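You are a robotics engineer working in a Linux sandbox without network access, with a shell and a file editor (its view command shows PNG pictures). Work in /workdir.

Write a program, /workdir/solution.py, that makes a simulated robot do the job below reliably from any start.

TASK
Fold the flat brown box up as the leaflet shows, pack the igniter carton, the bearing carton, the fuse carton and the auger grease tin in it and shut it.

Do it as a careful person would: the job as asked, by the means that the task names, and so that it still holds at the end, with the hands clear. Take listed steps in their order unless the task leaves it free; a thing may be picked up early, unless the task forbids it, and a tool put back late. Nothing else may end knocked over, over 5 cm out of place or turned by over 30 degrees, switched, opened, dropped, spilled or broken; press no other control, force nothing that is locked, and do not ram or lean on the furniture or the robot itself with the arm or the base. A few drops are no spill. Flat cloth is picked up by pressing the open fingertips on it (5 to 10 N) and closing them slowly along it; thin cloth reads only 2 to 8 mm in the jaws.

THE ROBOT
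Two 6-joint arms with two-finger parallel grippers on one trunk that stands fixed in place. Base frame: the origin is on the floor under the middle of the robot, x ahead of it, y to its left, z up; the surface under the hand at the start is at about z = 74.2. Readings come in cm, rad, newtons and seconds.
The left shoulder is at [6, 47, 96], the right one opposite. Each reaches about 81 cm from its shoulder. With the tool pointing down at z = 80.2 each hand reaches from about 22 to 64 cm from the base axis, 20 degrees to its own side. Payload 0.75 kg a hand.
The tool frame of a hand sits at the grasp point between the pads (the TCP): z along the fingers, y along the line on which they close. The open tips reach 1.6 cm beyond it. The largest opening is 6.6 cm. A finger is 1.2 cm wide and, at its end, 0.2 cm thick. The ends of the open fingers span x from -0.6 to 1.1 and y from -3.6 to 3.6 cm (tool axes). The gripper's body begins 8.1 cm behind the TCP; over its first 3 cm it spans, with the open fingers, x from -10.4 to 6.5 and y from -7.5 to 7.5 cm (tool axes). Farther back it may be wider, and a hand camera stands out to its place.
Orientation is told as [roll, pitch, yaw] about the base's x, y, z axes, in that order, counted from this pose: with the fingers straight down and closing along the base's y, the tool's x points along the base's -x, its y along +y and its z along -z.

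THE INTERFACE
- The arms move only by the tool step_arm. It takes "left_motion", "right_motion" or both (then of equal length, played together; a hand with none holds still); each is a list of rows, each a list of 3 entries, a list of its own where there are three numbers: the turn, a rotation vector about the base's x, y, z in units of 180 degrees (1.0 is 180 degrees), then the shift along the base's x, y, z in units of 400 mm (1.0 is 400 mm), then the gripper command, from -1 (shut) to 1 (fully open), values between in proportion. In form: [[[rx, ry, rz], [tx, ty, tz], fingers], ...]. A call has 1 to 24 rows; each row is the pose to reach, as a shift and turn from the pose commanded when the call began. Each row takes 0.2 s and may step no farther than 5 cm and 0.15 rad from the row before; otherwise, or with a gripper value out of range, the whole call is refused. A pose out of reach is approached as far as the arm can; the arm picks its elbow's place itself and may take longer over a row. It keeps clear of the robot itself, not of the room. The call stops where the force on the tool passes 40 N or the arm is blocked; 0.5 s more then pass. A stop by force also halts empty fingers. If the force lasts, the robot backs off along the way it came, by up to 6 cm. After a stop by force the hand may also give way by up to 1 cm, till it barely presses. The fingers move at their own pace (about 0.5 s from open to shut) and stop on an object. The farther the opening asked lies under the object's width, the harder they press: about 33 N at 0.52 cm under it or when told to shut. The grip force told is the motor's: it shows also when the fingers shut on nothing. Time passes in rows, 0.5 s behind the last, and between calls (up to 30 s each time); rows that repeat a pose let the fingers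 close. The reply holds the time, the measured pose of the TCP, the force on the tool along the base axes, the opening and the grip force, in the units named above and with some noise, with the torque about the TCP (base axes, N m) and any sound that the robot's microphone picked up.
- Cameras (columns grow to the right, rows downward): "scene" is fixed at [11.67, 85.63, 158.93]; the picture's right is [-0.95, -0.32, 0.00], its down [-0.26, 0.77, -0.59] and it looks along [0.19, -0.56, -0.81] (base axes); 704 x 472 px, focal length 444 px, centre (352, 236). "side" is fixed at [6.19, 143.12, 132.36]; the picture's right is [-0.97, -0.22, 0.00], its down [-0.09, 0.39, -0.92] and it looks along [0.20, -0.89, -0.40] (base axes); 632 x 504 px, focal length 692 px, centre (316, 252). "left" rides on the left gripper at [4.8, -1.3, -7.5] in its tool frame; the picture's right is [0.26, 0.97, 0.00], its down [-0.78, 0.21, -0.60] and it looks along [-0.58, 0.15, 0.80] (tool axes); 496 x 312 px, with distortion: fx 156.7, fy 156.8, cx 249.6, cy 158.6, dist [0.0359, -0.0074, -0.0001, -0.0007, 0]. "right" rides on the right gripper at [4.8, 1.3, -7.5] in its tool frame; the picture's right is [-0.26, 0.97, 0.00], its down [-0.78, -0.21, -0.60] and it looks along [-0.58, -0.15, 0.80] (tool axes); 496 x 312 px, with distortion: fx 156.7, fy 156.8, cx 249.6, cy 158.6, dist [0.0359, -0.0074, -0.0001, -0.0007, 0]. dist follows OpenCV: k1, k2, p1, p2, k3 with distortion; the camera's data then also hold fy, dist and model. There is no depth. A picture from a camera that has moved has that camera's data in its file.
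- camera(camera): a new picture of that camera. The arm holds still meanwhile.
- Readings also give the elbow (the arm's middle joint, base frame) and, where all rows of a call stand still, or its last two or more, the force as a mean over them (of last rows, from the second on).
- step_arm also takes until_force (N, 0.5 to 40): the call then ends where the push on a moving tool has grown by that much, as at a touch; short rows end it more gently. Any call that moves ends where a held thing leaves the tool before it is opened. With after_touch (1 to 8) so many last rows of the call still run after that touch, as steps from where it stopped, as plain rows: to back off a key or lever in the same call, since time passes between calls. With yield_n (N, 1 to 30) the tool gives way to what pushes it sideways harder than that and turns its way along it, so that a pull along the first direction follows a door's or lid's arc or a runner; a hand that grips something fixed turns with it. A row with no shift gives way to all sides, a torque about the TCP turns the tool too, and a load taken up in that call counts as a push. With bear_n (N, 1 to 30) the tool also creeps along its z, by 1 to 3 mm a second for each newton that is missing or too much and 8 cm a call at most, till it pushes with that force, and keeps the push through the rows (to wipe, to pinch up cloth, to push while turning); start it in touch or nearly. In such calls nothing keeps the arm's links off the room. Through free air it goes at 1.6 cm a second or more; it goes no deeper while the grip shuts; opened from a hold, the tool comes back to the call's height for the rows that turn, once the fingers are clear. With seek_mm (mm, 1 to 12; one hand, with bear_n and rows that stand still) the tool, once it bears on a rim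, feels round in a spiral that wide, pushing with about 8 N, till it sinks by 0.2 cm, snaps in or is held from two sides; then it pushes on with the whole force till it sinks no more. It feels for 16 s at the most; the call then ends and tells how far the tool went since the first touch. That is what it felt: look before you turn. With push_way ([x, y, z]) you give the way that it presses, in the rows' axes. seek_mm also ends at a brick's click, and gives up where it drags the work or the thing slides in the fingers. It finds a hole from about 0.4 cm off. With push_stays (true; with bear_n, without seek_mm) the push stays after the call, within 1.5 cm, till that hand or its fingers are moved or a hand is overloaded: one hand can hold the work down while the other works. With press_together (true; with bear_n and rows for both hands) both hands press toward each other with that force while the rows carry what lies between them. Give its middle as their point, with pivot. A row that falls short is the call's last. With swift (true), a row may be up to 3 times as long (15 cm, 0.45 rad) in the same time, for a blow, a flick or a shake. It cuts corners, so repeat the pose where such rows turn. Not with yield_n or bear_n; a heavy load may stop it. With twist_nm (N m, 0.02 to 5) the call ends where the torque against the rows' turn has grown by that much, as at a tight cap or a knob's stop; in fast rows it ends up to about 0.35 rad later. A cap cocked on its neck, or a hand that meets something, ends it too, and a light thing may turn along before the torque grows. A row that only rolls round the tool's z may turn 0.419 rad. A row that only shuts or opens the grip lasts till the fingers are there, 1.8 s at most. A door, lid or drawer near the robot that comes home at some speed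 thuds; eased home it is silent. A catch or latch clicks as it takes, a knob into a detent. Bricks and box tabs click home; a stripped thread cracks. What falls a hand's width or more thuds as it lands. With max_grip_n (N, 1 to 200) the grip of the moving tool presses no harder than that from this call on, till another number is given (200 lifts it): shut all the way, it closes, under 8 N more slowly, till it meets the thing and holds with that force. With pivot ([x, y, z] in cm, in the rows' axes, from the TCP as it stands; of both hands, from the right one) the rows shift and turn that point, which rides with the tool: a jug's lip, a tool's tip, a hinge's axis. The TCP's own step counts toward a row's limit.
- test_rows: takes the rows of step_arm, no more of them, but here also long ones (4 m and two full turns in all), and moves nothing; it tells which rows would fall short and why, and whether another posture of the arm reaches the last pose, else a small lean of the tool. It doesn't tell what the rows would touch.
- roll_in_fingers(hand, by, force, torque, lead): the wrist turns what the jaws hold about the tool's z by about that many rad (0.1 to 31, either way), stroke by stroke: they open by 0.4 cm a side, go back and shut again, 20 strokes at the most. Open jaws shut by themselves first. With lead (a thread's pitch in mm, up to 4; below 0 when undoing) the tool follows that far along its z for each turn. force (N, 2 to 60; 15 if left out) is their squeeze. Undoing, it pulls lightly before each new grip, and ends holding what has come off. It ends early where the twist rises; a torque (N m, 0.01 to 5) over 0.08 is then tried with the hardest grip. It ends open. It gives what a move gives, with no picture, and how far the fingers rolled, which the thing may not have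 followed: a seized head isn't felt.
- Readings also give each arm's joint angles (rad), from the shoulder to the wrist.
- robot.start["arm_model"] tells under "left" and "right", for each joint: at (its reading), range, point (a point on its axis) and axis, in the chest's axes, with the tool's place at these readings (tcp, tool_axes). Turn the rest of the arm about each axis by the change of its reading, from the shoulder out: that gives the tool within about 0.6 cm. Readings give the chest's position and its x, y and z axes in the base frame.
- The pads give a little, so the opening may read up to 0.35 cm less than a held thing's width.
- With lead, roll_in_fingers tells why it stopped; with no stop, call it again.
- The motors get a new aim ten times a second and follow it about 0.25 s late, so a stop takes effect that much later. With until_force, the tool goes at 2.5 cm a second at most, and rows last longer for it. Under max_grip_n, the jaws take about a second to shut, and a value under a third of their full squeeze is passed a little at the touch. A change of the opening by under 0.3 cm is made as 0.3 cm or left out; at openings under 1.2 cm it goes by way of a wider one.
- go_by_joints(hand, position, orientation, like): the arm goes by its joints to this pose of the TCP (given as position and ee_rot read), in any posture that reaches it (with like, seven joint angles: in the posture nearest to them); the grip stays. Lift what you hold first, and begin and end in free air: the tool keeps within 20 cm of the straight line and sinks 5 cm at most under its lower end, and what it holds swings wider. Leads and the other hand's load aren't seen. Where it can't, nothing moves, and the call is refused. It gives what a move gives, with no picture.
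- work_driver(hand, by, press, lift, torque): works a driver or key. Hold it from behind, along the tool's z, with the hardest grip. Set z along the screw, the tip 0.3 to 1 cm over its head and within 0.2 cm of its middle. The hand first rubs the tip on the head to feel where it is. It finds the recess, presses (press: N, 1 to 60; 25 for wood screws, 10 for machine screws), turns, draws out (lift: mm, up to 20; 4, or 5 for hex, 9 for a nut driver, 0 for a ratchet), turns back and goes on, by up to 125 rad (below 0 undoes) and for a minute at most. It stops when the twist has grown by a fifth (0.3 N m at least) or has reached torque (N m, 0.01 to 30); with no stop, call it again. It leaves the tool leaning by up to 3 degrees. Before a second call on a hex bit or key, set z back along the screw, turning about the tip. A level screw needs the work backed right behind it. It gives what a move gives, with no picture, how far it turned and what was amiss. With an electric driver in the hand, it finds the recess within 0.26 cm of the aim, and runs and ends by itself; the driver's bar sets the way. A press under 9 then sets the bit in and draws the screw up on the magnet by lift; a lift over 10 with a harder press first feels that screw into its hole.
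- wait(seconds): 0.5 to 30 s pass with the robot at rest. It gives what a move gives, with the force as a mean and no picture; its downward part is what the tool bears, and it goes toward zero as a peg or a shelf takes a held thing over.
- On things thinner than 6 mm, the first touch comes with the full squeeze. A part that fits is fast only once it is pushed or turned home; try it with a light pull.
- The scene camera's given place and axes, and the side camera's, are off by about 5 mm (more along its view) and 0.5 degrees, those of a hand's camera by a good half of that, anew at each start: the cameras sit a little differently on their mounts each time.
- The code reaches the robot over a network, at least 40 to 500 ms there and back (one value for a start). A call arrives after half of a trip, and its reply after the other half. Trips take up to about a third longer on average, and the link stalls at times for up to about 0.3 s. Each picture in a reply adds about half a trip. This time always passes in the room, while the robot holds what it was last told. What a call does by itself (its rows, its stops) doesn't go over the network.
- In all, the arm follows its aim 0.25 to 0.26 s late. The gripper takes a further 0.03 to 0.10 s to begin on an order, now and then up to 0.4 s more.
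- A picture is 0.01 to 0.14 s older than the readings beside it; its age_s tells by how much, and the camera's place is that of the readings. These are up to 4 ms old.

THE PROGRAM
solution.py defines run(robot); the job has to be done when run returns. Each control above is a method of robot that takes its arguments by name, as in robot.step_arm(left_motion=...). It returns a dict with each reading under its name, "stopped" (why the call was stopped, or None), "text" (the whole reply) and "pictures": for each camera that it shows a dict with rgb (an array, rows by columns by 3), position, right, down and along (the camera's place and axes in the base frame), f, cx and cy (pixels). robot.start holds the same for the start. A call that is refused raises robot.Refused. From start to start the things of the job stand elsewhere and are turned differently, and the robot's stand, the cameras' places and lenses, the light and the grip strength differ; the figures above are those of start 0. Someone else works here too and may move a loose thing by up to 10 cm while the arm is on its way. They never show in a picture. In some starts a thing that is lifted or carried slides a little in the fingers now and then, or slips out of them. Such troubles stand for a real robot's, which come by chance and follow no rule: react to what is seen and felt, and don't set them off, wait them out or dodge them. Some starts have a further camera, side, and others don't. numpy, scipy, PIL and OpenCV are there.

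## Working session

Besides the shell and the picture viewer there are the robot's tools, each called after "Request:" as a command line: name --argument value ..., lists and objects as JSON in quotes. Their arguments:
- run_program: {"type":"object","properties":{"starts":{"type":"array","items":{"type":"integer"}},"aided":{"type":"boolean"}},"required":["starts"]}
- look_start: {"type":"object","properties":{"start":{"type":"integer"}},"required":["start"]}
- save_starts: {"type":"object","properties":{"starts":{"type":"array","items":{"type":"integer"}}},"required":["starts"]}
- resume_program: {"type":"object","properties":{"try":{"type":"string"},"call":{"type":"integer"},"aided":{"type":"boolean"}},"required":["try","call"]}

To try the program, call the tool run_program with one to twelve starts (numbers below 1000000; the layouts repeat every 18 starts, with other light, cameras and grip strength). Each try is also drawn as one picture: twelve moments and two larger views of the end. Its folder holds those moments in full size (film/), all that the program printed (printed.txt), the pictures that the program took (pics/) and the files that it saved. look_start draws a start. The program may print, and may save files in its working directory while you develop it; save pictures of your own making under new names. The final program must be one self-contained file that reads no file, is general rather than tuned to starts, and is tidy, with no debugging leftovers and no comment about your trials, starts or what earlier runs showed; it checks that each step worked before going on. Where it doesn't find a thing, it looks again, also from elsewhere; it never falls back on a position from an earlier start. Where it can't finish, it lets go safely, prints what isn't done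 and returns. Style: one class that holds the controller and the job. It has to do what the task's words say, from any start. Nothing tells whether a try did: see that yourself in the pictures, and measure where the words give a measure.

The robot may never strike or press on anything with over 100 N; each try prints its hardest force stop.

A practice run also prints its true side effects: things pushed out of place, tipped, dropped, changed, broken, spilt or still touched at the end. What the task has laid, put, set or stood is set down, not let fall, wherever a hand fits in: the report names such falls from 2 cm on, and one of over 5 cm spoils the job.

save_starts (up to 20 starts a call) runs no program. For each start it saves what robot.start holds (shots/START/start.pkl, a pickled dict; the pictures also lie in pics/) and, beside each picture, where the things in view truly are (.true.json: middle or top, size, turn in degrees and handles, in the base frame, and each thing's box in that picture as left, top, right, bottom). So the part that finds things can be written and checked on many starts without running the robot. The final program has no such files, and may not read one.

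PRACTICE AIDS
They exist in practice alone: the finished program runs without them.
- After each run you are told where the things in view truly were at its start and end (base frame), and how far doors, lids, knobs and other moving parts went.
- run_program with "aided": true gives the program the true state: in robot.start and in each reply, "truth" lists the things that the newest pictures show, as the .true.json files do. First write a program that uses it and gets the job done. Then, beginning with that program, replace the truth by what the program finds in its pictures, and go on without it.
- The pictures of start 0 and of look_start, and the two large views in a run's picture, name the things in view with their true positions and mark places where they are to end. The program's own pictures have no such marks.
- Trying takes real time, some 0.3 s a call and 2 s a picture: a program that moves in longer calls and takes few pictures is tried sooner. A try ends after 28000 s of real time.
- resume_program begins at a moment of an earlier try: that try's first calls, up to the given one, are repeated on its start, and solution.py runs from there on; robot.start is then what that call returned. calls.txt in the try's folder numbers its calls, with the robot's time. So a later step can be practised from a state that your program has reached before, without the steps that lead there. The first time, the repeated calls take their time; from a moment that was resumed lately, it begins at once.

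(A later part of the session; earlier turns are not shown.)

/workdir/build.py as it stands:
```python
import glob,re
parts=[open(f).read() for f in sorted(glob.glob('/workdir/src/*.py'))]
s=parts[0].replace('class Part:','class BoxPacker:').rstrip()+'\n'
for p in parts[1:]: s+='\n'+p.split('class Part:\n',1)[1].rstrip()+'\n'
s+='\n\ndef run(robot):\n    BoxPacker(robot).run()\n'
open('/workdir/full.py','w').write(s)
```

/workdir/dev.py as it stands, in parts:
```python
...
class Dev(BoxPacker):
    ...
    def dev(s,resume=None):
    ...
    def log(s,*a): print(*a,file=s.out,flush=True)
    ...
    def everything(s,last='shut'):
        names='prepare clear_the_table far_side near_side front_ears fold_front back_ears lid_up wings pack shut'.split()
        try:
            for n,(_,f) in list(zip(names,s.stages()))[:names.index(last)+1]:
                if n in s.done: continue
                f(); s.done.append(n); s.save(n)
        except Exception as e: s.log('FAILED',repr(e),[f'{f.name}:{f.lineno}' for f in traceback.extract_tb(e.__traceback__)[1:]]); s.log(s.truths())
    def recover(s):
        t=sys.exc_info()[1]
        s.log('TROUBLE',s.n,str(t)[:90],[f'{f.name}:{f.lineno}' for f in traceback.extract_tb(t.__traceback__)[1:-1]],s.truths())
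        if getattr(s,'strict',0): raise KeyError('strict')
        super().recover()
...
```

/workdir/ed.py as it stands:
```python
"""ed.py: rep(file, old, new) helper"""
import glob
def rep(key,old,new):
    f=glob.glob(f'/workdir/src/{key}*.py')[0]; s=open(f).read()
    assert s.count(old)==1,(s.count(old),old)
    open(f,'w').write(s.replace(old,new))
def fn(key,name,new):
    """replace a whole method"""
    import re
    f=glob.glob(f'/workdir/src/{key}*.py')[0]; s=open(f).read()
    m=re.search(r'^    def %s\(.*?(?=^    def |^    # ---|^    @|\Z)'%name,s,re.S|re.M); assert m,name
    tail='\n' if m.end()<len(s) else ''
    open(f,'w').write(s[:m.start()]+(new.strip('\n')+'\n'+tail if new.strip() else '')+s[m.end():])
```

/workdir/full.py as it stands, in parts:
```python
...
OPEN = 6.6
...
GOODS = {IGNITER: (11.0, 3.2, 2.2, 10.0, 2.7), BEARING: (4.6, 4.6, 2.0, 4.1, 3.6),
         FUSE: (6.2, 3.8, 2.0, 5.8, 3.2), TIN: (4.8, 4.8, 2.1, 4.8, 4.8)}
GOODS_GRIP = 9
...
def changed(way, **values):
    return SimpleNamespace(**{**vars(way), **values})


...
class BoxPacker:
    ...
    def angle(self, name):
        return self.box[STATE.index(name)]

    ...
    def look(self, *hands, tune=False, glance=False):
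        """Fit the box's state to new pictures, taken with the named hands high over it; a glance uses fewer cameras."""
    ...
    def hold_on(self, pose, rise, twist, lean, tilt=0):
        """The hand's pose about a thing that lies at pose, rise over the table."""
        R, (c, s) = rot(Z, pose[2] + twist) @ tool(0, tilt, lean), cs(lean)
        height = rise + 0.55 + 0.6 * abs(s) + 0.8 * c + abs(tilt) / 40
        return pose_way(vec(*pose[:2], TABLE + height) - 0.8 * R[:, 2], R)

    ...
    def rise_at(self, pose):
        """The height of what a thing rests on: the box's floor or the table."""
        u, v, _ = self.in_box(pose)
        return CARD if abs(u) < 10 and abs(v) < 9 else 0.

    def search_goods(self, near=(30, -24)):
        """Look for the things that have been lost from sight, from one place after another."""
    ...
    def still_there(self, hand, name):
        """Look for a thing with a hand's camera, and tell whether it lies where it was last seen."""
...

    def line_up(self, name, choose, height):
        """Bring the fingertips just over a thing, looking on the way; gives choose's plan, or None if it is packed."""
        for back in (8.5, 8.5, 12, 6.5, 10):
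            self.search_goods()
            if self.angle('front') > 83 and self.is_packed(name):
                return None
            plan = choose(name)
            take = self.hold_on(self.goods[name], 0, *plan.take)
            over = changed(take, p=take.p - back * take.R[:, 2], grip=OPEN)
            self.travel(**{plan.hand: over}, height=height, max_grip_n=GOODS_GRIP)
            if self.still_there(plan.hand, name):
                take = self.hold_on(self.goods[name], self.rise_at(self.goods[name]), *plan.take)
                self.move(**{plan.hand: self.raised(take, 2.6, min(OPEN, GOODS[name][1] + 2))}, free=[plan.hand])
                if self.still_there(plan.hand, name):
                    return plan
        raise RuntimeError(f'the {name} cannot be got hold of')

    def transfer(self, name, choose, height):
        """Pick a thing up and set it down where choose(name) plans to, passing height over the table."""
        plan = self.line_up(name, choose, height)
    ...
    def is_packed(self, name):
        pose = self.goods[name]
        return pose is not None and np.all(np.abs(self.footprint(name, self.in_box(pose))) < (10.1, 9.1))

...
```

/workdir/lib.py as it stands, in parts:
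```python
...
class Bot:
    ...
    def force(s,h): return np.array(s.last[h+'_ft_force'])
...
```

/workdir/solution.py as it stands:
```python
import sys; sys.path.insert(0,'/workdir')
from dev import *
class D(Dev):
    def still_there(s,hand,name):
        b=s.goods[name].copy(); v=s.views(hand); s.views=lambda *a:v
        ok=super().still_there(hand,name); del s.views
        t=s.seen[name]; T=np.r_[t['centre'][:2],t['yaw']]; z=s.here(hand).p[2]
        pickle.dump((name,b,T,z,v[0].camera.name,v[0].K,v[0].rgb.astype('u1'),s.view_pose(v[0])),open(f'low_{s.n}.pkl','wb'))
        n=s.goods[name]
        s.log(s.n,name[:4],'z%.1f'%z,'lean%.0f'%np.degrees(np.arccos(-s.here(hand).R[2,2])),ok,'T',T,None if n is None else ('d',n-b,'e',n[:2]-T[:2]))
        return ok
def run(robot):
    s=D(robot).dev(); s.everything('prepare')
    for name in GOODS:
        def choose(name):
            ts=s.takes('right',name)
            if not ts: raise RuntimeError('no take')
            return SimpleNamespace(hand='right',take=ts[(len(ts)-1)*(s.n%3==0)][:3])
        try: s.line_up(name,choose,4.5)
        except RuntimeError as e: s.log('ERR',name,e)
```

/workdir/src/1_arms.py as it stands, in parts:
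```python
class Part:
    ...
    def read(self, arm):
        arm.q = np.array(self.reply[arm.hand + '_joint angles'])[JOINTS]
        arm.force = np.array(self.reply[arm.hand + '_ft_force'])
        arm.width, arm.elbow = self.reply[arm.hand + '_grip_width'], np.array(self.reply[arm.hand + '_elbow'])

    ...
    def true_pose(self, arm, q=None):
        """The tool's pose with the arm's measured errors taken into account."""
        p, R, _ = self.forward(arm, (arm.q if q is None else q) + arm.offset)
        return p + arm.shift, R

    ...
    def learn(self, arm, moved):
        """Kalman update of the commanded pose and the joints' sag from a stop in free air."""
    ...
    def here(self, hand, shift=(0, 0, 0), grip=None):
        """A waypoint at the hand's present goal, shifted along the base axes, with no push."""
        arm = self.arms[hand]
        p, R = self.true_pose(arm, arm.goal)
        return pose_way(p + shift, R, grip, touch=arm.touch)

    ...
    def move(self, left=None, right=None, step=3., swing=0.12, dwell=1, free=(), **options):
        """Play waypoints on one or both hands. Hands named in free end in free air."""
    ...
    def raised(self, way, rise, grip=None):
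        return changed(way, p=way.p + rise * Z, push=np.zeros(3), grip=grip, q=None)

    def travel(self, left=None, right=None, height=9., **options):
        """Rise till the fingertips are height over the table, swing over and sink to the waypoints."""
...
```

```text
truly, at the start (base frame, cm): flat brown box middle [30.1, 15.9, 74.3], turned -20.0 degrees; igniter carton middle [30.1, -29.9, 75.3], turned -5.0 degrees; flat brown box inside top [30.2, 16.1, 74.5], turned -20.0 degrees; bearing carton middle [48.4, -15.2, 75.2], turned -91.0 degrees; fuse carton middle [33.4, -21.0, 75.2], turned 32.0 degrees; auger grease tin middle [26.5, -9.1, 75.3], turned 95.0 degrees; flat brown box right side middle [42.0, 11.6, 74.3], turned to 0.0 degrees (shut 90.0, open 0.0); flat brown box front wall middle [26.1, 5.0, 74.3], turned to -0.0 degrees (shut 90.0, open 0.0); flat brown box right front ear middle [37.9, 0.6, 74.3], turned to -0.0 degrees (shut 90.0, open 0.0); flat brown box wall top middle [25.2, 2.4, 74.3], turned to -0.0 degrees (shut 90.0, open 0.0); flat brown box back wall middle [34.1, 26.8, 74.3], turned to -0.0 degrees (shut 90.0, open 0.0); flat brown box inner wall middle [24.2, -0.2, 74.3], turned to 0.0 degrees (shut 90.0, open 0.0); flat brown box right back ear middle [46.0, 22.5, 74.3], turned to 0.0 degrees (shut 90.0, open 0.0); flat brown box left side middle [18.3, 20.3, 74.3], turned to 0.0 degrees (shut 90.0, open 0.0); flat brown box left back ear middle [22.3, 31.1, 74.3], turned to 0.0 degrees (shut 90.0, open 0.0); flat brown box lid middle [38.0, 37.3, 74.3], turned to 0.0 degrees (shut 90.0, open 0.0)
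truly, at the end (base frame, cm): flat brown box middle [30.1, 15.9, 74.3], turned -20.0 degrees; igniter carton middle [30.1, -29.9, 75.3], turned -5.0 degrees; flat brown box inside top [30.2, 16.1, 74.5], turned -20.0 degrees; bearing carton middle [48.4, -15.2, 75.2], turned -91.0 degrees; fuse carton middle [33.4, -21.0, 75.2], turned 32.0 degrees; auger grease tin middle [26.5, -9.1, 75.3], turned 95.0 degrees; flat brown box inner wall middle [24.2, -0.2, 74.3], turned to 0.0 degrees (shut 90.0, open 0.0); flat brown box wall top middle [25.2, 2.4, 74.3], turned to -0.0 degrees (shut 90.0, open 0.0); flat brown box front wall middle [26.1, 5.0, 74.3], turned to -0.0 degrees (shut 90.0, open 0.0); flat brown box right front ear middle [37.9, 0.6, 74.3], turned to -0.0 degrees (shut 90.0, open 0.0); flat brown box left front ear middle [14.3, 9.2, 74.3], turned to -0.0 degrees (shut 90.0, open 0.0); flat brown box back wall middle [34.1, 26.8, 74.3], turned to -0.0 degrees (shut 90.0, open 0.0); flat brown box left side middle [18.3, 20.3, 74.3], turned to 0.0 degrees (shut 90.0, open 0.0); flat brown box left back ear middle [22.3, 31.1, 74.3], turned to 0.0 degrees (shut 90.0, open 0.0); flat brown box right side middle [42.0, 11.6, 74.3], turned to 0.0 degrees (shut 90.0, open 0.0); flat brown box right back ear middle [46.0, 22.5, 74.3], turned to 0.0 degrees (shut 90.0, open 0.0)
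truly, parts that move: flat brown box right side turns from 90 (shut) to 0 (open) degrees: 0 at the start, 0 to 0 on the way, 0 at the end; flat brown box front wall turns from 90 (shut) to 0 (open) degrees: -0 at the start, -0 to -0 on the way, -0 at the end; flat brown box right front ear turns from 90 (shut) to 0 (open) degrees: -0 at the start, -0 to -0 on the way, -0 at the end; flat brown box wall top turns from 90 (shut) to 0 (open) degrees: -0 at the start, -0 to -0 on the way, -0 at the end; flat brown box back wall turns from 90 (shut) to 0 (open) degrees: -0 at the start, -0 to -0 on the way, -0 at the end; flat brown box inner wall turns from 90 (shut) to 0 (open) degrees: 0 at the start, 0 to 0 on the way, 0 at the end; flat brown box right back ear turns from 90 (shut) to 0 (open) degrees: 0 at the start, 0 to 0 on the way, 0 at the end; flat brown box left side turns from 90 (shut) to 0 (open) degrees: 0 at the start, 0 to 0 on the way, 0 at the end

start 16: the program ran to its end; ended at 58 s after 29 calls; force stops 0; side effects: none; picture: runs/080_start16/film.png
truly, at the start (base frame, cm): flat brown box middle [31.7, 14.8, 74.3], turned -1.0 degrees; igniter carton middle [33.3, -18.8, 75.3], turned -59.0 degrees; flat brown box inside top [31.7, 15.0, 74.5], turned -1.0 degrees; bearing carton middle [44.0, -25.2, 75.2], turned -164.0 degrees; fuse carton middle [49.9, -14.9, 75.2], turned -30.0 degrees; auger grease tin middle [34.4, -31.3, 75.3], turned -118.0 degrees; flat brown box inner wall middle [31.3, -2.3, 74.3], turned to 0.0 degrees (shut 90.0, open 0.0); flat brown box wall top middle [31.4, 0.4, 74.3], turned to -0.0 degrees (shut 90.0, open 0.0); flat brown box front wall middle [31.5, 3.2, 74.3], turned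 to -0.0 degrees (shut 90.0, open 0.0); flat brown box left front ear middle [18.9, 3.4, 74.3], turned to -0.0 degrees (shut 90.0, open 0.0); flat brown box right front ear middle [44.1, 2.8, 74.3], turned to -0.0 degrees (shut 90.0, open 0.0); flat brown box left side middle [19.1, 15.1, 74.3], turned to 0.0 degrees (shut 90.0, open 0.0); flat brown box right side middle [44.3, 14.6, 74.3], turned to 0.0 degrees (shut 90.0, open 0.0); flat brown box back wall middle [31.9, 26.5, 74.3], turned to -0.0 degrees (shut 90.0, open 0.0); flat brown box left back ear middle [19.3, 26.7, 74.3], turned to 0.0 degrees (shut 90.0, open 0.0); flat brown box right back ear middle [44.5, 26.2, 74.3], turned to 0.0 degrees (shut 90.0, open 0.0)
truly, at the end (base frame, cm): flat brown box middle [31.7, 14.8, 74.3], turned -1.0 degrees; igniter carton middle [33.3, -18.8, 75.3], turned -59.0 degrees; flat brown box inside top [31.7, 15.0, 74.5], turned -1.0 degrees; bearing carton middle [44.0, -25.2, 75.2], turned -164.0 degrees; fuse carton middle [49.9, -14.9, 75.2], turned -30.0 degrees; auger grease tin middle [34.4, -31.3, 75.3], turned -118.0 degrees; flat brown box back wall middle [31.9, 26.5, 74.3], turned to -0.0 degrees (shut 90.0, open 0.0); flat brown box left back ear middle [19.3, 26.7, 74.3], turned to 0.0 degrees (shut 90.0, open 0.0); flat brown box left side middle [19.1, 15.1, 74.3], turned to 0.0 degrees (shut 90.0, open 0.0); flat brown box right back ear middle [44.5, 26.2, 74.3], turned to 0.0 degrees (shut 90.0, open 0.0); flat brown box right side middle [44.3, 14.6, 74.3], turned to 0.0 degrees (shut 90.0, open 0.0); flat brown box lid middle [32.1, 37.6, 74.3], turned to 0.0 degrees (shut 90.0, open 0.0); flat brown box front wall middle [31.5, 3.2, 74.3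], turned to -0.0 degrees (shut 90.0, open 0.0); flat brown box inner wall middle [31.3, -2.3, 74.3], turned to 0.0 degrees (shut 90.0, open 0.0); flat brown box left lid wing middle [20.5, 38.1, 74.3], turned to 0.0 degrees (shut 90.0, open 0.0); flat brown box wall top middle [31.4, 0.4, 74.3], turned to -0.0 degrees (shut 90.0, open 0.0)
truly, parts that move: flat brown box inner wall turns from 90 (shut) to 0 (open) degrees: 0 at the start, 0 to 0 on the way, 0 at the end; flat brown box wall top turns from 90 (shut) to 0 (open) degrees: -0 at the start, -0 to -0 on the way, -0 at the end; flat brown box front wall turns from 90 (shut) to 0 (open) degrees: -0 at the start, -0 to -0 on the way, -0 at the end; flat brown box left front ear turns from 90 (shut) to 0 (open) degrees: -0 at the start, -0 to -0 on the way, -0 at the end; flat brown box right front ear turns from 90 (shut) to 0 (open) degrees: -0 at the start, -0 to -0 on the way, -0 at the end; flat brown box left side turns from 90 (shut) to 0 (open) degrees: 0 at the start, 0 to 0 on the way, 0 at the end; flat brown box right side turns from 90 (shut) to 0 (open) degrees: 0 at the start, 0 to 0 on the way, 0 at the end; flat brown box back wall turns from 90 (shut) to 0 (open) degrees: -0 at the start, -0 to -0 on the way, -0 at the end

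start 17: the program ran to its end; ended at 54 s after 33 calls; force stops 0; side effects: none; picture: runs/080_start17/film.png
truly, at the start (base frame, cm): flat brown box middle [38.7, 25.0, 74.3], turned 11.0 degrees; igniter carton middle [44.9, -4.5, 75.3], turned -6.0 degrees; flat brown box inside top [38.7, 25.1, 74.5], turned 11.0 degrees; bearing carton middle [25.2, -22.4, 75.2], turned 86.0 degrees; fuse carton middle [36.3, -13.3, 75.2], turned 42.0 degrees; auger grease tin middle [53.4, -12.9, 75.3], turned 173.0 degrees; flat brown box left front ear middle [28.6, 11.1, 74.3], turned to -0.0 degrees (shut 90.0, open 0.0); flat brown box front wall middle [40.9, 13.6, 74.3], turned to -0.0 degrees (shut 90.0, open 0.0); flat brown box wall top middle [41.4, 10.8, 74.3], turned to -0.0 degrees (shut 90.0, open 0.0); flat brown box left side middle [26.3, 22.6, 74.3], turned to 0.0 degrees (shut 90.0, open 0.0); flat brown box inner wall middle [42.0, 8.1, 74.3], turned to 0.0 degrees (shut 90.0, open 0.0); flat brown box right front ear middle [53.3, 15.8, 74.3], turned to -0.0 degrees (shut 90.0, open 0.0); flat brown box left back ear middle [24.2, 34.0, 74.3], turned to 0.0 degrees (shut 90.0, open 0.0); flat brown box right side middle [51.1, 27.3, 74.3], turned to 0.0 degrees (shut 90.0, open 0.0); flat brown box back wall middle [36.5, 36.4, 74.3], turned to -0.0 degrees (shut 90.0, open 0.0); flat brown box right back ear middle [48.9, 38.7, 74.3], turned to 0.0 degrees (shut 90.0, open 0.0)
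truly, at the end (base frame, cm): flat brown box middle [38.7, 25.0, 74.3], turned 11.0 degrees; igniter carton middle [37.4, -2.2, 75.3], turned -6.0 degrees; flat brown box inside top [38.7, 25.1, 74.5], turned 11.0 degrees; bearing carton middle [25.2, -22.4, 75.2], turned 86.0 degrees; fuse carton middle [36.3, -13.3, 75.2], turned 42.0 degrees; auger grease tin middle [53.4, -12.9, 75.3], turned 173.0 degrees; flat brown box left side middle [26.3, 22.6, 74.3], turned to 0.0 degrees (shut 90.0, open 0.0); flat brown box inner wall middle [42.0, 8.1, 74.3], turned to 0.0 degrees (shut 90.0, open 0.0); flat brown box left front ear middle [28.6, 11.1, 74.3], turned to -0.0 degrees (shut 90.0, open 0.0); flat brown box front wall middle [40.9, 13.6, 74.3], turned to -0.0 degrees (shut 90.0, open 0.0); flat brown box wall top middle [41.4, 10.8, 74.3], turned to -0.0 degrees (shut 90.0, open 0.0); flat brown box left back ear middle [24.2, 34.0, 74.3], turned to 0.0 degrees (shut 90.0, open 0.0); flat brown box right front ear middle [53.3, 15.8, 74.3], turned to -0.0 degrees (shut 90.0, open 0.0); flat brown box back wall middle [36.5, 36.4, 74.3], turned to -0.0 degrees (shut 90.0, open 0.0); flat brown box right side middle [51.1, 27.3, 74.3], turned to 0.0 degrees (shut 90.0, open 0.0); flat brown box left lid wing middle [23.0, 45.4, 74.3], turned to 0.0 degrees (shut 90.0, open 0.0)
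truly, parts that move: flat brown box left front ear turns from 90 (shut) to 0 (open) degrees: -0 at the start, -0 to -0 on the way, -0 at the end; flat brown box front wall turns from 90 (shut) to 0 (open) degrees: -0 at the start, -0 to -0 on the way, -0 at the end; flat brown box wall top turns from 90 (shut) to 0 (open) degrees: -0 at the start, -0 to -0 on the way, -0 at the end; flat brown box left side turns from 90 (shut) to 0 (open) degrees: 0 at the start, 0 to 0 on the way, 0 at the end; flat brown box inner wall turns from 90 (shut) to 0 (open) degrees: 0 at the start, 0 to 0 on the way, 0 at the end; flat brown box right front ear turns from 90 (shut) to 0 (open) degrees: -0 at the start, -0 to -0 on the way, -0 at the end; flat brown box left back ear turns from 90 (shut) to 0 (open) degrees: 0 at the start, 0 to 0 on the way, 0 at the end; flat brown box right side turns from 90 (shut) to 0 (open) degrees: 0 at the start, 0 to 0 on the way, 0 at the end
```

```bash
cd /workdir && for d in runs/080_*; do echo "-- $d"; grep -v "== prepare" $d/log.txt | sed 's/array//g; s/  */ /g' | cut -c1-150; done
```

```text
-- runs/080_start0
14 igni z85.1 lean12 True T [ 24.9 -4.1 -105. ] ('d', ([0.35, 0.57, 1.03]), 'e', ([-0.3 , 0.02]))
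16 igni z79.0 lean12 True T [ 24.9 -4.1 -105. ] ('d', ([0.03, 0.02, 0.13]), 'e', ([-0.27, 0.03]))
18 bear z84.9 lean0 True T [ 33.6 -17.2 5. ] ('d', ([-0.12, -0.04, 0. ]), 'e', ([-0.71, -0.59]))
20 bear z79.1 lean0 True T [ 33.6 -17.2 5. ] ('d', ([0. , 0.04, 0.31]), 'e', ([-0.71, -0.55]))
ERR fuse carton no take
22 auge z84.9 lean12 True T [47.9 -8.9 30. ] ('d', ([-0.11, 0.01, 0. ]), 'e', ([-0.61, -0.81]))
24 auge z79.2 lean12 True T [47.9 -8.9 30. ] ('d', ([ 0.04, -0.02, 0. ]), 'e', ([-0.57, -0.83]))
-- runs/080_start1
14 igni z82.9 lean40 True T [ 39.8 -28.2 156. ] ('d', ([-0.17, 0.15, 0.11]), 'e', ([-0.03, -0.03]))
16 igni z79.2 lean40 True T [ 39.8 -28.2 156. ] ('d', ([0. , 0.09, 0.46]), 'e', ([-0.02, 0.07]))
18 bear z84.9 lean12 True T [ 59.5 -22.8 119. ] ('d', ([-0.41, -0.04, -0. ]), 'e', ([-0.18, -0.26]))
20 bear z79.0 lean12 True T [ 59.5 -22.8 119. ] ('d', ([-0.08, -0.05, -0.54]), 'e', ([-0.26, -0.3 ]))
22 fuse z84.5 lean1 True T [ 44.1 -19.2 -176. ] ('d', ([-0.14, -0. , 1.65]), 'e', ([-0.06, -0.23]))
24 fuse z79.1 lean0 True T [ 44.1 -19.2 -176. ] ('d', ([-0.06, 0.03, 0.71]), 'e', ([-0.12, -0.19]))
27 auge z82.8 lean40 True T [ 36.7 -40.7 -98. ] ('d', ([-0.32, -0.44, 0. ]), 'e', ([-0.24, -0.66]))
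29 auge z79.2 lean40 True T [ 36.7 -40.7 -98. ] ('d', ([-0.14, 0.1 , 0. ]), 'e', ([-0.38, -0.56]))
-- runs/080_start110
15 igni z83.2 lean40 True T [ 37.6 -15.4 122. ] ('d', ([0.01, 0.26, 0.21]), 'e', ([0.51, 0.22]))
17 igni z78.9 lean40 True T [ 37.6 -15.4 122. ] ('d', ([ 0.23, -0.36, -0.44]), 'e', ([ 0.74, -0.13]))
19 bear z84.4 lean12 True T [ 24.6 -11. -21. ] ('d', ([ 0.14, -0.13, 0.76]), 'e', ([ 0.75, -0.22]))
21 bear z79.1 lean12 True T [ 24.6 -11. -21. ] ('d', ([-0.03, 0.03, -0.21]), 'e', ([ 0.72, -0.19]))
23 fuse z84.9 lean17 True T [25.6 0.9 69. ] ('d', ([-0.17, -0.05, 1.89]), 'e', ([ 0.32, -0.17]))
25 fuse z79.2 lean17 True T [25.6 0.9 69. ] ('d', ([ 0.02, -0.1 , -3.37]), 'e', ([ 0.34, -0.27]))
27 auge z84.2 lean22 True T [44.5 2.8 21. ] ('d', ([ 0.04, -0.2 , 0. ]), 'e', ([ 0.42, -0.06]))
29 auge z79.0 lean22 True T [44.5 2.8 21. ] ('d', ([-0.11, -0.11, 0. ]), 'e', ([ 0.31, -0.17]))
-- runs/080_start12
15 igni z83.0 lean40 True T [ 37.2 -23.3 -79. ] ('d', ([-0.41, -0.64, 0.37]), 'e', ([-0.48, -0.62]))
17 igni z79.0 lean40 False T [ 37.2 -23.3 -79. ] None
21 igni z84.9 lean0 True T [ 37.2 -23.3 -79. ] ('d', ([-0.41, 0.02, 0.43]), 'e', ([-0.43, 0.15]))
23 igni z79.0 lean0 True T [ 37.2 -23.3 -79. ] ('d', ([ 0.06, -0.15, -0.71]), 'e', ([-0.37, -0. ]))
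25 bear z84.8 lean0 True T [ 52.7 -25.2 -90. ] ('d', ([-0.32, 0.1 , 0. ]), 'e', ([-0.34, 0.22]))
27 bear z79.0 lean0 True T [ 52.7 -25.2 -90. ] ('d', ([-0.02, 0.04, 0. ]), 'e', ([-0.36, 0.26]))
29 fuse z82.7 lean40 True T [ 48.3 -16.1 92. ] ('d', ([-0.43, -0.58, 1.22]), 'e', ([-0.58, -0.51]))
31 fuse z79.1 lean40 True T [ 48.3 -16.1 92. ] ('d', ([-0.09, -0.15, 0. ]), 'e', ([-0.67, -0.67]))
33 auge z84.6 lean1 True T [ 49.2 -38.7 -178. ] ('d', ([-0.38, -0.08, 0. ]), 'e', ([-0.26, 0.04]))
35 auge z79.1 lean0 True T [ 49.2 -38.7 -178. ] ('d', ([-0.11, 0.01, 0. ]), 'e', ([-0.37, 0.05]))
-- runs/080_start13
15 igni z82.9 lean40 True T [28.3 -7.6 7. ] ('d', ([ 0.49, -0.25, -0.42]), 'e', ([ 0. , -0.25]))
17 igni z78.9 lean40 True T [28.3 -7.6 7. ] ('d', ([ 0.02, -0.01, 0.42]), 'e', ([ 0.03, -0.26]))
19 bear z84.8 lean0 True T [ 38.4 -11.9 160. ] ('d', ([-0.09, -0.02, 0. ]), 'e', ([-0.31, -0.03]))
21 bear z79.1 lean0 True T [ 38.4 -11.9 160. ] ('d', ([ 0.06, 0.02, -0.33]), 'e', ([-0.25, -0.02]))
23 fuse z82.9 lean40 True T [ 40.4 -22.1 9. ] ('d', ([0.04, 0.19, 0.3 ]), 'e', ([-0. , 0.22]))
25 fuse z79.1 lean41 True T [ 40.4 -22.1 9. ] ('d', ([-0.34, -0.05, -0.37]), 'e', ([-0.35, 0.18]))
27 auge z84.3 lean22 True T [ 48.5 -3.1 100. ] ('d', ([-0.2 , -0.14, 0. ]), 'e', ([-0.46, -0.1 ]))
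29 auge z79.2 lean22 True T [ 48.5 -3.1 100. ] ('d', ([-0.02, -0.08, 0. ]), 'e', ([-0.48, -0.18]))
-- runs/080_start14
15 igni z83.0 lean40 True T [ 28.4 -12.2 178. ] ('d', ([-0.14, 0.13, -1.27]), 'e', ([0.56, 0.03]))
17 igni z79.0 lean40 True T [ 28.4 -12.2 178. ] ('d', ([ 0.05, 0.04, -0.32]), 'e', ([0.61, 0.07]))
20 bear z84.9 lean0 True T [ 46.9 -18.8 10. ] ('d', ([-0.01, 0.13, 0. ]), 'e', ([ 0.56, -0.13]))
22 bear z79.0 lean0 True T [ 46.9 -18.8 10. ] ('d', ([-0.06, -0.07, 0. ]), 'e', ([ 0.5 , -0.19]))
24 fuse z84.7 lean0 True T [ 31.9 -29.4 56. ] ('d', ([ 0.16, 0.03, -0.69]), 'e', ([ 0.56, -0.12]))
26 fuse z79.0 lean0 True T [ 31.9 -29.4 56. ] ('d', ([ 0.07, -0.05, 0.27]), 'e', ([ 0.63, -0.16]))
28 auge z85.0 lean0 True T [ 42.3 -9.3 148. ] ('d', ([-0.02, 0.04, 0. ]), 'e', ([ 0.52, -0.2 ]))
30 auge z79.2 lean0 True T [ 42.3 -9.3 148. ] ('d', ([ 0.16, -0.02, 0. ]), 'e', ([ 0.68, -0.22]))
-- runs/080_start15
14 igni z83.7 lean32 True T [ 30.1 -29.9 -5. ] ('d', ([0.12, 0.13, 2.49]), 'e', ([0.11, 0.04]))
16 igni z79.1 lean32 True T [ 30.1 -29.9 -5. ] ('d', ([ 0.08, 0.13, -2.04]), 'e', ([0.19, 0.17]))
18 bear z84.8 lean0 True T [ 48.4 -15.2 -91. ] ('d', ([0.04, 0.16, 0. ]), 'e', ([0.12, 0. ]))
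20 bear z78.8 lean0 True T [ 48.4 -15.2 -91. ] ('d', ([-0.02, 0.04, 0. ]), 'e', ([0.1 , 0.04]))
22 fuse z84.8 lean0 True T [ 33.4 -21. 32. ] ('d', ([-0.02, 0.09, 0.47]), 'e', ([ 0.01, -0.07]))
24 fuse z79.0 lean0 True T [ 33.4 -21. 32. ] ('d', ([0.13, 0.03, 0.26]), 'e', ([ 0.14, -0.04]))
26 auge z82.8 lean40 True T [26.5 -9.1 95. ] ('d', ([ 0.02, -0.08, 0. ]), 'e', ([ 0.22, -0.22]))
28 auge z79.1 lean40 True T [26.5 -9.1 95. ] ('d', ([-0.02, 0.22, 0. ]), 'e', ([ 0.2, -0. ]))
-- runs/080_start16
15 igni z83.0 lean40 True T [ 33.3 -18.8 -59. ] ('d', ([ 0.23, -0.04, -0.38]), 'e', ([ 0.11, -0.05]))
17 igni z78.9 lean40 True T [ 33.3 -18.8 -59. ] ('d', ([ 0.23, -0.28, -0.32]), 'e', ([ 0.34, -0.33]))
19 bear z84.8 lean0 True T [ 44. -25.2 -164. ] ('d', ([ 0.01, -0.07, 0. ]), 'e', ([-0.02, -0.09]))
21 bear z79.0 lean0 True T [ 44. -25.2 -164. ] ('d', ([ 0.16, -0.04, -0. ]), 'e', ([ 0.14, -0.12]))
23 fuse z82.9 lean40 True T [ 49.9 -14.9 -30. ] ('d', ([-0.07, -0.24, -0.27]), 'e', ([-0.04, -0.33]))
25 fuse z79.1 lean40 True T [ 49.9 -14.9 -30. ] ('d', ([0.03, 0.04, 0. ]), 'e', ([-0. , -0.29]))
27 auge z84.5 lean0 True T [ 34.4 -31.3 -118. ] ('d', ([ 0.07, -0.17, 0. ]), 'e', ([-0.02, -0.15]))
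29 auge z79.1 lean0 True T [ 34.4 -31.3 -118. ] ('d', ([-0.02, -0.02, 0. ]), 'e', ([-0.04, -0.17]))
-- runs/080_start17
14 igni z83.2 lean40 False T [37.4 -2.2 -6. ] None
18 igni z84.9 lean0 True T [37.4 -2.2 -6. ] ('d', ([-0.21, -0.29, -0.85]), 'e', ([0.16, 0.08]))
20 igni z78.9 lean0 True T [37.4 -2.2 -6. ] ('d', ([-0.03, 0.05, 0.09]), 'e', ([0.14, 0.12]))
23 bear z84.6 lean12 True T [ 25.2 -22.4 86. ] ('d', ([0.23, 0.14, 0. ]), 'e', ([0.28, 0.18]))
25 bear z79.2 lean12 True T [ 25.2 -22.4 86. ] ('d', ([-0. , -0.02, 0.51]), 'e', ([0.27, 0.16]))
27 fuse z85.0 lean0 True T [ 36.3 -13.3 42. ] ('d', ([-0.07, 0.01, -0.45]), 'e', ([0.19, 0.07]))
29 fuse z78.9 lean0 True T [ 36.3 -13.3 42. ] ('d', ([-0.05, -0.04, 0.45]), 'e', ([0.15, 0.03]))
31 auge z84.8 lean12 True T [ 53.4 -12.9 173. ] ('d', ([-0.02, -0.14, 0. ]), 'e', ([ 0.16, -0.26]))
33 auge z79.0 lean12 True T [ 53.4 -12.9 173. ] ('d', ([-0.08, -0.14, 0. ]), 'e', ([ 0.08, -0.4 ]))
-- runs/080_start3
15 igni z82.8 lean40 True T [ 33.7 -7.4 100. ] ('d', ([-0.08, -0.07, 0.04]), 'e', ([0.22, 0.04]))
17 igni z79.1 lean40 True T [ 33.7 -7.4 100. ] ('d', ([ 0.05, 0.05, -0.44]), 'e', ([0.27, 0.09]))
19 bear z84.8 lean12 True T [ 23.4 -6.1 -85. ] ('d', ([0.05, 0.29, 0.36]), 'e', ([0.28, 0.2 ]))
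21 bear z79.0 lean12 True T [ 23.4 -6.1 -85. ] ('d', ([0.01, 0.02, 0. ]), 'e', ([0.29, 0.21]))
24 fuse z82.7 lean40 True T [ 35.3 -20.1 176. ] ('d', ([-0.11, 0.27, 0.27]), 'e', ([0.11, 0.27]))
26 fuse z79.1 lean40 True T [ 35.3 -20.1 176. ] ('d', ([-0.13, 0.01, 0. ]), 'e', ([-0.02, 0.29]))
28 auge z84.7 lean12 True T [ 44. -5.2 112. ] ('d', ([-0.08, -0.08, 0. ]), 'e', ([ 0.08, -0.1 ]))
30 auge z79.0 lean12 True T [ 44. -5.2 112. ] ('d', ([0.1 , 0.04, 0. ]), 'e', ([ 0.18, -0.06]))
-- runs/080_start4
15 igni z83.0 lean40 True T [ 39.6 -16.9 -72. ] ('d', ([ 0.07, -0.41, -0.23]), 'e', ([ 0.23, -0.78]))
17 igni z79.1 lean40 True T [ 39.6 -16.9 -72. ] ('d', ([-0. , 0.08, 0.23]), 'e', ([ 0.23, -0.69]))
19 bear z84.9 lean0 True T [ 51. -24.7 140. ] ('d', ([-0.29, -0.1 , 0.8 ]), 'e', ([-0.11, -0.35]))
21 bear z78.8 lean0 True T [ 51. -24.7 140. ] ('d', ([ 0.01, -0.02, -0.56]), 'e', ([-0.1 , -0.37]))
23 fuse z82.7 lean39 True T [ 36.7 -28.7 -78. ] ('d', ([ 0.01, -0.24, -3.6 ]), 'e', ([-0.01, -0.54]))
25 fuse z79.2 lean40 True T [ 36.7 -28.7 -78. ] ('d', ([0.01, 0.1 , 1.54]), 'e', ([ 0. , -0.44]))
27 auge z84.5 lean12 True T [ 53.1 -12.3 -42. ] ('d', ([-0.26, 0.1 , 0. ]), 'e', ([-0.32, -0.32]))
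29 auge z79.0 lean12 True T [ 53.1 -12.3 -42. ] ('d', ([ 0.01, -0.05, 0. ]), 'e', ([-0.31, -0.37]))
-- runs/080_start5
15 igni z83.1 lean40 True T [ 39. -0.2 118. ] ('d', ([ 0.22, -0.33, 1.18]), 'e', ([ 0.07, -0.26]))
17 igni z78.7 lean40 True T [ 39. -0.2 118. ] ('d', ([-0.03, -0.19, -0.12]), 'e', ([ 0.04, -0.45]))
19 bear z84.7 lean12 True T [ 51.8 -13.1 29. ] ('d', ([-0.13, -0.06, 0. ]), 'e', ([-0.35, 0.03]))
21 bear z79.0 lean12 True T [ 51.8 -13.1 29. ] ('d', ([ 0.02, -0.08, 0. ]), 'e', ([-0.33, -0.04]))
23 fuse z82.7 lean40 True T [27.9 -6.9 99. ] ('d', ([-0.25, -0.09, 0. ]), 'e', ([-0.26, -0.06]))
25 fuse z79.3 lean40 True T [27.9 -6.9 99. ] ('d', ([-0.02, 0.02, -1.33]), 'e', ([-0.28, -0.04]))
27 auge z83.8 lean32 True T [ 50.7 -1.7 -59. ] ('d', ([-0.08, 0.04, 0. ]), 'e', ([-0.5 , 0.12]))
29 auge z79.0 lean32 True T [ 50.7 -1.7 -59. ] ('d', ([-0.08, -0.14, 0. ]), 'e', ([-0.58, -0.02]))
```

```bash
cd /workdir && python3 - <<'EOF'
from ed import *
fn('3','line_up','''    def line_up(self, name, choose, height):
        """Bring the fingertips just over a thing, looking on the way; gives choose's plan, or None if it is packed.

        From close by a camera may miss a long thing's end, so the later rounds do without the last look."""
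        for i, back in enumerate((8.5, 8.5, 12, 6.5, 10)):
            self.search_goods()
            if self.angle('front') > 83 and self.is_packed(name):
                return None
            plan = choose(name)
            take = self.hold_on(self.goods[name], 0, *plan.take)
            over = changed(take, p=take.p - back * take.R[:, 2], grip=OPEN)
            self.travel(**{plan.hand: over}, height=height, max_grip_n=GOODS_GRIP)
            if self.still_there(plan.hand, name):
                take = self.hold_on(self.goods[name], self.rise_at(self.goods[name]), *plan.take)
                self.move(**{plan.hand: self.raised(take, 2.6, min(OPEN, GOODS[name][1] + 2))}, free=[plan.hand])
                if i > 1 or self.still_there(plan.hand, name):
                    return plan
        raise RuntimeError(f'the {name} cannot be got hold of')
''')
EOF
python3 build.py; ls -d runs/07[0-7]_* | wc -l; grep -H "TROUBLE" runs/07[0-7]_*/log.txt | grep -i "transfer" | cut -c1-220; echo; grep -H ">>" runs/07[0-7]_*/log.txt | grep -iv "click" | grep -i "thud\|fall\|drop" | cut -c1-200 | head -20
```

```text
37
runs/073_start12/log.txt:TROUBLE 744 stopped in row 5 (right hand): the held thing left the tool; the commanded pose is now the ['<lambda>:909', 'transfer:835', 'approach:345', 'travel:339', 'move:272', 'play:65'] x=34.3
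runs/073_start6/log.txt:TROUBLE 551 stopped in row 5 (right hand): the held thing left the tool; the commanded pose is now the ['<lambda>:909', 'transfer:835', 'approach:345', 'travel:339', 'move:272', 'play:65'] x=34.1 
runs/074_start13/log.txt:TROUBLE 594 the right hand cannot reach [40.9 13.2 82.6] ['<lambda>:936', 'transfer:862', 'approach:346'] x=37.8 y=7.1 yaw=26.9 FW=89.5 WT=79.3 IW=99.8 BW=27 L=8.4 LF=57.9 fS=89.8 fFE=89.6 fBE=86
runs/074_start13/log.txt:TROUBLE 606 there is no way to put the bearing carton in ['<lambda>:936', 'transfer:836'] x=37.8 y=7.1 yaw=26.9 FW=89.5 WT=79.3 IW=99.8 BW=27 L=8.4 LF=57.9 fS=89.8 fFE=89.6 fBE=86.7 fW=95.9 nS=90
runs/074_start13/log.txt:TROUBLE 615 there is no way to put the bearing carton in ['<lambda>:936', 'transfer:836'] x=37.8 y=7.1 yaw=26.9 FW=89.5 WT=79.3 IW=99.8 BW=27 L=8.4 LF=57.9 fS=89.8 fFE=89.6 fBE=86.7 fW=95.9 nS=90
runs/074_start13/log.txt:TROUBLE 624 there is no way to put the bearing carton in ['<lambda>:936', 'transfer:836'] x=37.8 y=7.1 yaw=26.9 FW=89.5 WT=79.3 IW=99.8 BW=27 L=8.4 LF=57.9 fS=89.8 fFE=89.6 fBE=86.7 fW=95.9 nS=90
runs/074_start9/log.txt:TROUBLE 631 the right hand cannot reach [38.3 13.  82.6] ['<lambda>:936', 'transfer:862', 'approach:346'] x=34.1 y=8.4 yaw=17.2 FW=89.4 WT=85.8 IW=93.3 BW=24.4 L=8.3 LF=59.3 fS=90.3 fFE=89.6 fBE=8
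runs/074_start9/log.txt:TROUBLE 642 there is no way to put the bearing carton in ['<lambda>:936', 'transfer:836'] x=34.1 y=8.4 yaw=17.2 FW=89.4 WT=85.8 IW=93.3 BW=24.4 L=8.3 LF=59.3 fS=90.3 fFE=89.6 fBE=87.8 fW=93.2 nS=9
runs/074_start9/log.txt:TROUBLE 651 there is no way to put the bearing carton in ['<lambda>:936', 'transfer:836'] x=34.1 y=8.4 yaw=17.2 FW=89.4 WT=85.8 IW=93.3 BW=24.4 L=8.3 LF=59.3 fS=90.3 fFE=89.6 fBE=87.8 fW=93.2 nS=9
runs/074_start9/log.txt:TROUBLE 660 there is no way to put the bearing carton in ['<lambda>:936', 'transfer:836'] x=34.1 y=8.4 yaw=17.2 FW=89.4 WT=85.8 IW=93.3 BW=24.4 L=8.3 LF=59.3 fS=90.3 fFE=89.6 fBE=87.8 fW=93.2 nS=9
runs/076_start18/log.txt:TROUBLE 615 stopped in row 5 (right hand): the held thing left the tool; the commanded pose is now the ['<lambda>:953', 'put_in:949', 'transfer:873', 'approach:356', 'travel:350', 'move:283', 'pl
```

```bash
cd /workdir && python3 - <<'EOF'
s=open('dev.py').read()
s=s.replace('''    def recover(s):''','''    def learn(s,arm,moved):
        print(s.n,arm.hand,round(s.true_pose(arm)[0][2]-s.true_pose(arm,arm.goal)[0][2],2),arm.force[2],file=open('free.txt','a'))
        super().learn(arm,moved)
    def still_there(s,hand,name):
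        b=s.goods[name]; ok=super().still_there(hand,name)
        if not ok: s.log('   >> MISS',s.n,name,'z%.1f'%s.here(hand).p[2],b,s.goods[name],s.seen[name]['centre'] if name in s.seen else '')
        return ok
    def recover(s):''')
open('dev.py','w').write(s)
EOF
cat > shim.py <<'EOF'
import sys; sys.path.insert(0,'/workdir')
from dev import *
def run(robot):
    Dev(robot).dev('auto').everything()
EOF
cp shim.py solution.py; python3 dry.py 4 r12 2>&1 | tail -14
```

```text
START 4
== prepare calls 4 pics 8 clock 16 l j2<29 j3>52 j5>56 j4<16 j6<86 r j2<16 j3>84 j5>45 j4<20 j6<69
BACK OFF RuntimeError('the igniter carton is not between the fingers') ['clear_the_table', 'transfer']
START r12
   box [ 33.  34. -16.] leaf [  61.   42. -101.] lo -28 [  56.  -15. -179.] [ 42.  11. -87.] [ 38.  -1. -11.] [  57.    6. -112.]
== prepare calls 4 pics 8 clock 16 l j2<29 j3>49 j5>56 j4<16 j6<86 r j2<16 j3>84 j5>45 j4<20 j6<69
BACK OFF RuntimeError('the igniter carton is not between the fingers') ['clear_the_table', 'transfer']
```

```bash
cd /workdir && cat dry.py
```

```text
"""Dry run of solution.py on a purely kinematic stand-in: catches reach and Python errors, and near misses."""
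import sys,pickle,os,json,glob
sys.path.insert(0,'/workdir')
from dev import *
N=sys.argv[1:] or ['4']
class Fake:
    class Refused(Exception): pass
    def __init__(f,n):
        f.lo=None
        if n[0]=='r': return f.random(int(n[1:]))
        f.start=pickle.load(open(f'/workdir/shots/{n}/start.pkl','rb')); f.t=0; f.T={}; f.n=n
        for p in sorted(glob.glob(f'/workdir/shots/{n}/pics/*.true.json')):
            for t in json.load(open(p))['things']: f.T[t['name']]=t
    def random(f,k):
        g=np.random.default_rng(k); U=g.uniform; f.start=pickle.load(open(f'/workdir/shots/{k%18}/start.pkl','rb')); f.t=0
        s=BoxPacker(f); x,y,yaw=U(27,49),U(8,35),U(-25,25); pts=s.shape(np.r_[x,y,yaw,np.zeros(len(STATE)-3)])[0][:,:2]
        f.lo=y-U(60,66); f.x0=U(18,24) if x>35 else U(18,20.5); f.T={'flat brown box':dict(centre=(x,y),yaw=yaw)}
        while True:
            t=dict(centre=(max(60,x+U(26,38)),y+U(-10,17)),yaw=U(-104,-78)); leaf=np.array(mirrored([(21,-9.6),(21,9.6)]))@rot(Z,t['yaw'])[:2,:2].T+t['centre']
            if inside(leaf,pts[::3]).max()<-1 or U()<.02: break
        f.T['box leaflet']=t; P={}
        for name in GOODS:
            while True:
                p=vec(U(21.5,60),y-U(19,53),U(-180,180)); c=s.footprint(name,p)
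                if np.hypot(*p[:2])<64.5 and c[:,0].min()>f.x0+.5 and inside(c,pts[::2]).max()<-2 and inside(cv2.convexHull(np.float32(pts))[:,0],c).max()<0 and inside(leaf,c).max()<-2 and all(gap_between(c,s.footprint(o,q))>2 for o,q in P.items()): break
            P[name]=p; f.T[name]=dict(centre=p[:2],yaw=p[2])
        print('   box',vec(x,y,yaw).round(),'leaf',vec(*t['centre'],t['yaw']).round(),'lo',round(f.lo),*[p.round() for p in P.values()])
    def rep(f):
        r=dict(f.start); r['pictures']={}; r['text']=''; r['stopped']=None; r['clock']=round(f.t,1); r['truth']=[]; r['heard']='click, click'
        for h,a in f.job.arms.items():
            q=np.zeros(7); q[JOINTS]=a.goal; r[h+'_joint angles']=q.tolist(); r[h+'_grip_width']=5.9 if a.grip==4.1 else a.grip if a.grip>0 else f.hold
        return r
    hold=0
    def step_arm(f,**k):
        f.t+=.5+.2*max(len(v) for n,v in k.items() if n.endswith('motion'))
        if 'max_grip_n' in k and 'line_up' not in stack(): f.hold=5.9 if k['max_grip_n']<20 else .2
        return f.rep()
    def wait(f,seconds): f.t+=seconds; return f.rep()
def stack():
    f=sys._getframe(); o=[]
    while f: o.append(f.f_code.co_name); f=f.f_back
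    return o
od=Dev.dev
def d(s,resume=None):
    resume=None if resume=='auto' else resume; F.job=s; od(s,resume); s.out=sys.stdout; s.lim={}; s.near={}; s.pics=0; s.dry=s.strict=True
    if resume: s.reply=F.rep()
    return s
Dev.dev=d
def save(s,tag=''):
    print('==',tag,'calls',s.n,'pics',s.pics,'clock',round(F.t),*[h[0]+' j2<%d j3>%d j5>%d j4<%d j6<%d'%tuple(v) for h,v in s.lim.items()],*['%s %.1f %s'%(k,*v) for k,v in s.near.items()]); s.lim.clear(); s.near.clear()
Dev.save=save; Dev.learn=lambda *a:None
def views(s,*n): s.pics+=len(n) or 4; return []
Dev.views=views; Dev.fit=lambda s,*a,**k:True; Dev.borne_out=lambda *a:1.
def fb(s,v):
    t=F.T['flat brown box']; s.box[:3]=*t['centre'][:2],t['yaw']; F.pos={n:vec(*F.T[n]['centre'][:2],F.T[n]['yaw']) for n in GOODS}; return True
Dev.find_blank=fb
def mt(s,v):
    lo=min(p[1] for p in F.pos.values()); lo=F.lo or min(-30,lo-9); x0=getattr(F,'x0',21); s.table=np.float32([(x0,lo),(80,lo),(80,60),(x0,60)])
    t=F.T.get('box leaflet',dict(centre=(80,20),yaw=-90)); s.leaflet=np.float32(np.array(mirrored([(21,-9.6),(21,9.6)]))@rot(Z,t['yaw'])[:2,:2].T+t['centre'][:2])
Dev.map_table=mt
ob=BoxPacker.shut_lid
def sl(s): ob(s); s.expect('lid',92,1)
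Dev.shut_lid=sl
obs=BoxPacker.break_side
def bs(s,end,k): obs(s,end,k); s.expect(end+' side',23,1)
Dev.break_side=bs
orf=BoxPacker.roll_front
def rf(s): orf(s); s.expect('front',90,1); s.expect('inner',99,1)
Dev.roll_front=rf
def fg(s,v,name,centre,half,rise=0):
    f=sys._getframe(1)
    if f.f_code.co_name in('transfer','line_up'):
        F.hold=GOODS[name][1]
        if half==12:
            p=f.f_locals['plan']; print('  >',name[:5],F.pos[name].round(),'->',s.in_box(centre) if rise else centre,p.hand,p.take) if p.take[1:]!=(0,0) or p.hand=='left' else 0; F.pos[name]=np.array(centre)
    return F.pos[name].copy()
Dev.find_good=fg
Dev.back_off=lambda s:BoxPacker.back_off(s) if sys.exc_info()[1] is None else (print('BACK OFF',repr(sys.exc_info()[1]),[f.name for f in traceback.extract_tb(sys.exc_info()[2])]),sys.exit())
om=BoxPacker.play
def play(s,aims,o):
    who=[n for n in stack()[2:] if n not in('travel','approach','look','move','bear','play')][0]
    def note(k,v,lim):
        if v<lim and v<s.near.get(k,(99,))[0]: s.near[k]=(v,who)
    for row in aims:
        P={}
        for h,a in s.arms.items():
            p,R,g=row.get(h,(*a.aim,a.grip)); P[h]=s.hand_points(SimpleNamespace(p=p,R=R),max(g,0)); b=P[h][84:]
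            P[h]=np.vstack([P[h],[p-R[:,2]*k+R@e for k in(12,16,20) for e in(3*X,-3*X,3*Y,-3*Y)]])
            if h in row:
                if (b[:,2]<84.5).any(): note(h[0]+'stand',b[b[:,2]<84.5,0].min()-18,1)
                note(h[0]+'leaf',np.min(np.maximum(.36*(P[h][:,2]-TABLE)-inside(s.leaflet,P[h]),P[h][:,2]-101)) if s.leaflet is not None else 9,1.5)
        note('hands',np.linalg.norm(P['left'][:,None]-P['right'],axis=2).min(),4)
    return om(s,aims,o)
Dev.play=play
of=BoxPacker.aim_for
def af(s,arm,q,*a):
    d=np.degrees(q); v=s.lim.get(arm.hand,[-99,999,999,0,0]); s.lim[arm.hand]=[max(v[0],d[1]),min(v[1],d[2]),min(v[2],d[4]),max(v[3],abs(d[3])),max(v[4],abs(d[5]))]
    return of(s,arm,q,*a)
Dev.aim_for=af
if os.environ.get('JIT'):
    G=np.random.default_rng(int(os.environ['JIT']))
    def jit(name,tol):
        o=getattr(BoxPacker,name)
        def f(s,*a):
            b=s.box[:3].copy(); o(s,*a)
            if np.any(b!=s.box[:3]): s.box[:3]=a[-1]+G.uniform(-1,1,3)*tol
        setattr(Dev,name,f)
    jit('drag',vec(.7,1.5,3)); jit('carry',vec(.45,1.2,2.5))
    ofb=Dev.find_blank
    def fb2(s,v):
        for a in s.arms.values(): a.offset=np.radians(G.normal(size=6)*[1,.7,.7,2.5,2,3])
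        return ofb(s,v)
    Dev.find_blank=fb2
os.makedirs('/tmp/dry',exist_ok=True); os.chdir('/tmp/dry')
import solution
for n in N:
    print('START',n); F=Fake(n)
    try: solution.run(F)
    except SystemExit: pass
```

```bash
cd /workdir && sed -i "s/in('transfer','line_up'):/in('transfer','line_up','still_there'):/" dry.py && python3 dry.py 4 r12 2>&1 | cut -c1-80 | grep -v "^==" ; python3 dry.py 4 | tail -1
```

```text
START 4
  > auger [ 53. -12. -42.] -> [ 27.  -28.5   0. ] right (120, 12, 0)
  > beari [ 51. -25. 140.] -> [5.9 3.7 0. ] right (180, 12, 0)
START r12
   box [ 33.  34. -16.] leaf [  61.   42. -101.] lo -28 [  56.  -15. -179.] [ 42
  > ignit [  56.  -15. -179.] -> [ 27. -24.   0.] right (180, 22, 0)
  > fuse  [ 38.  -1. -11.] -> [ 38.  -24.5   0. ] right (0, 12, 0)
  > auger [  57.    6. -112.] -> [28. -4. 55.] left (60, 32, 0)
  > beari [ 42.  11. -87.] -> [ 51.  -24.5   0. ] right (180, 40, 0)
  > beari [ 51. -25.   0.] -> [5.9 3.7 0. ] right (0, 12, 0)
== shut calls 364 pics 239 clock 712 l j2<34 j3>89 j5>30 j4<79 j6<140 r j2<31 j3>64 j5>28 j4<94 j6<56
```

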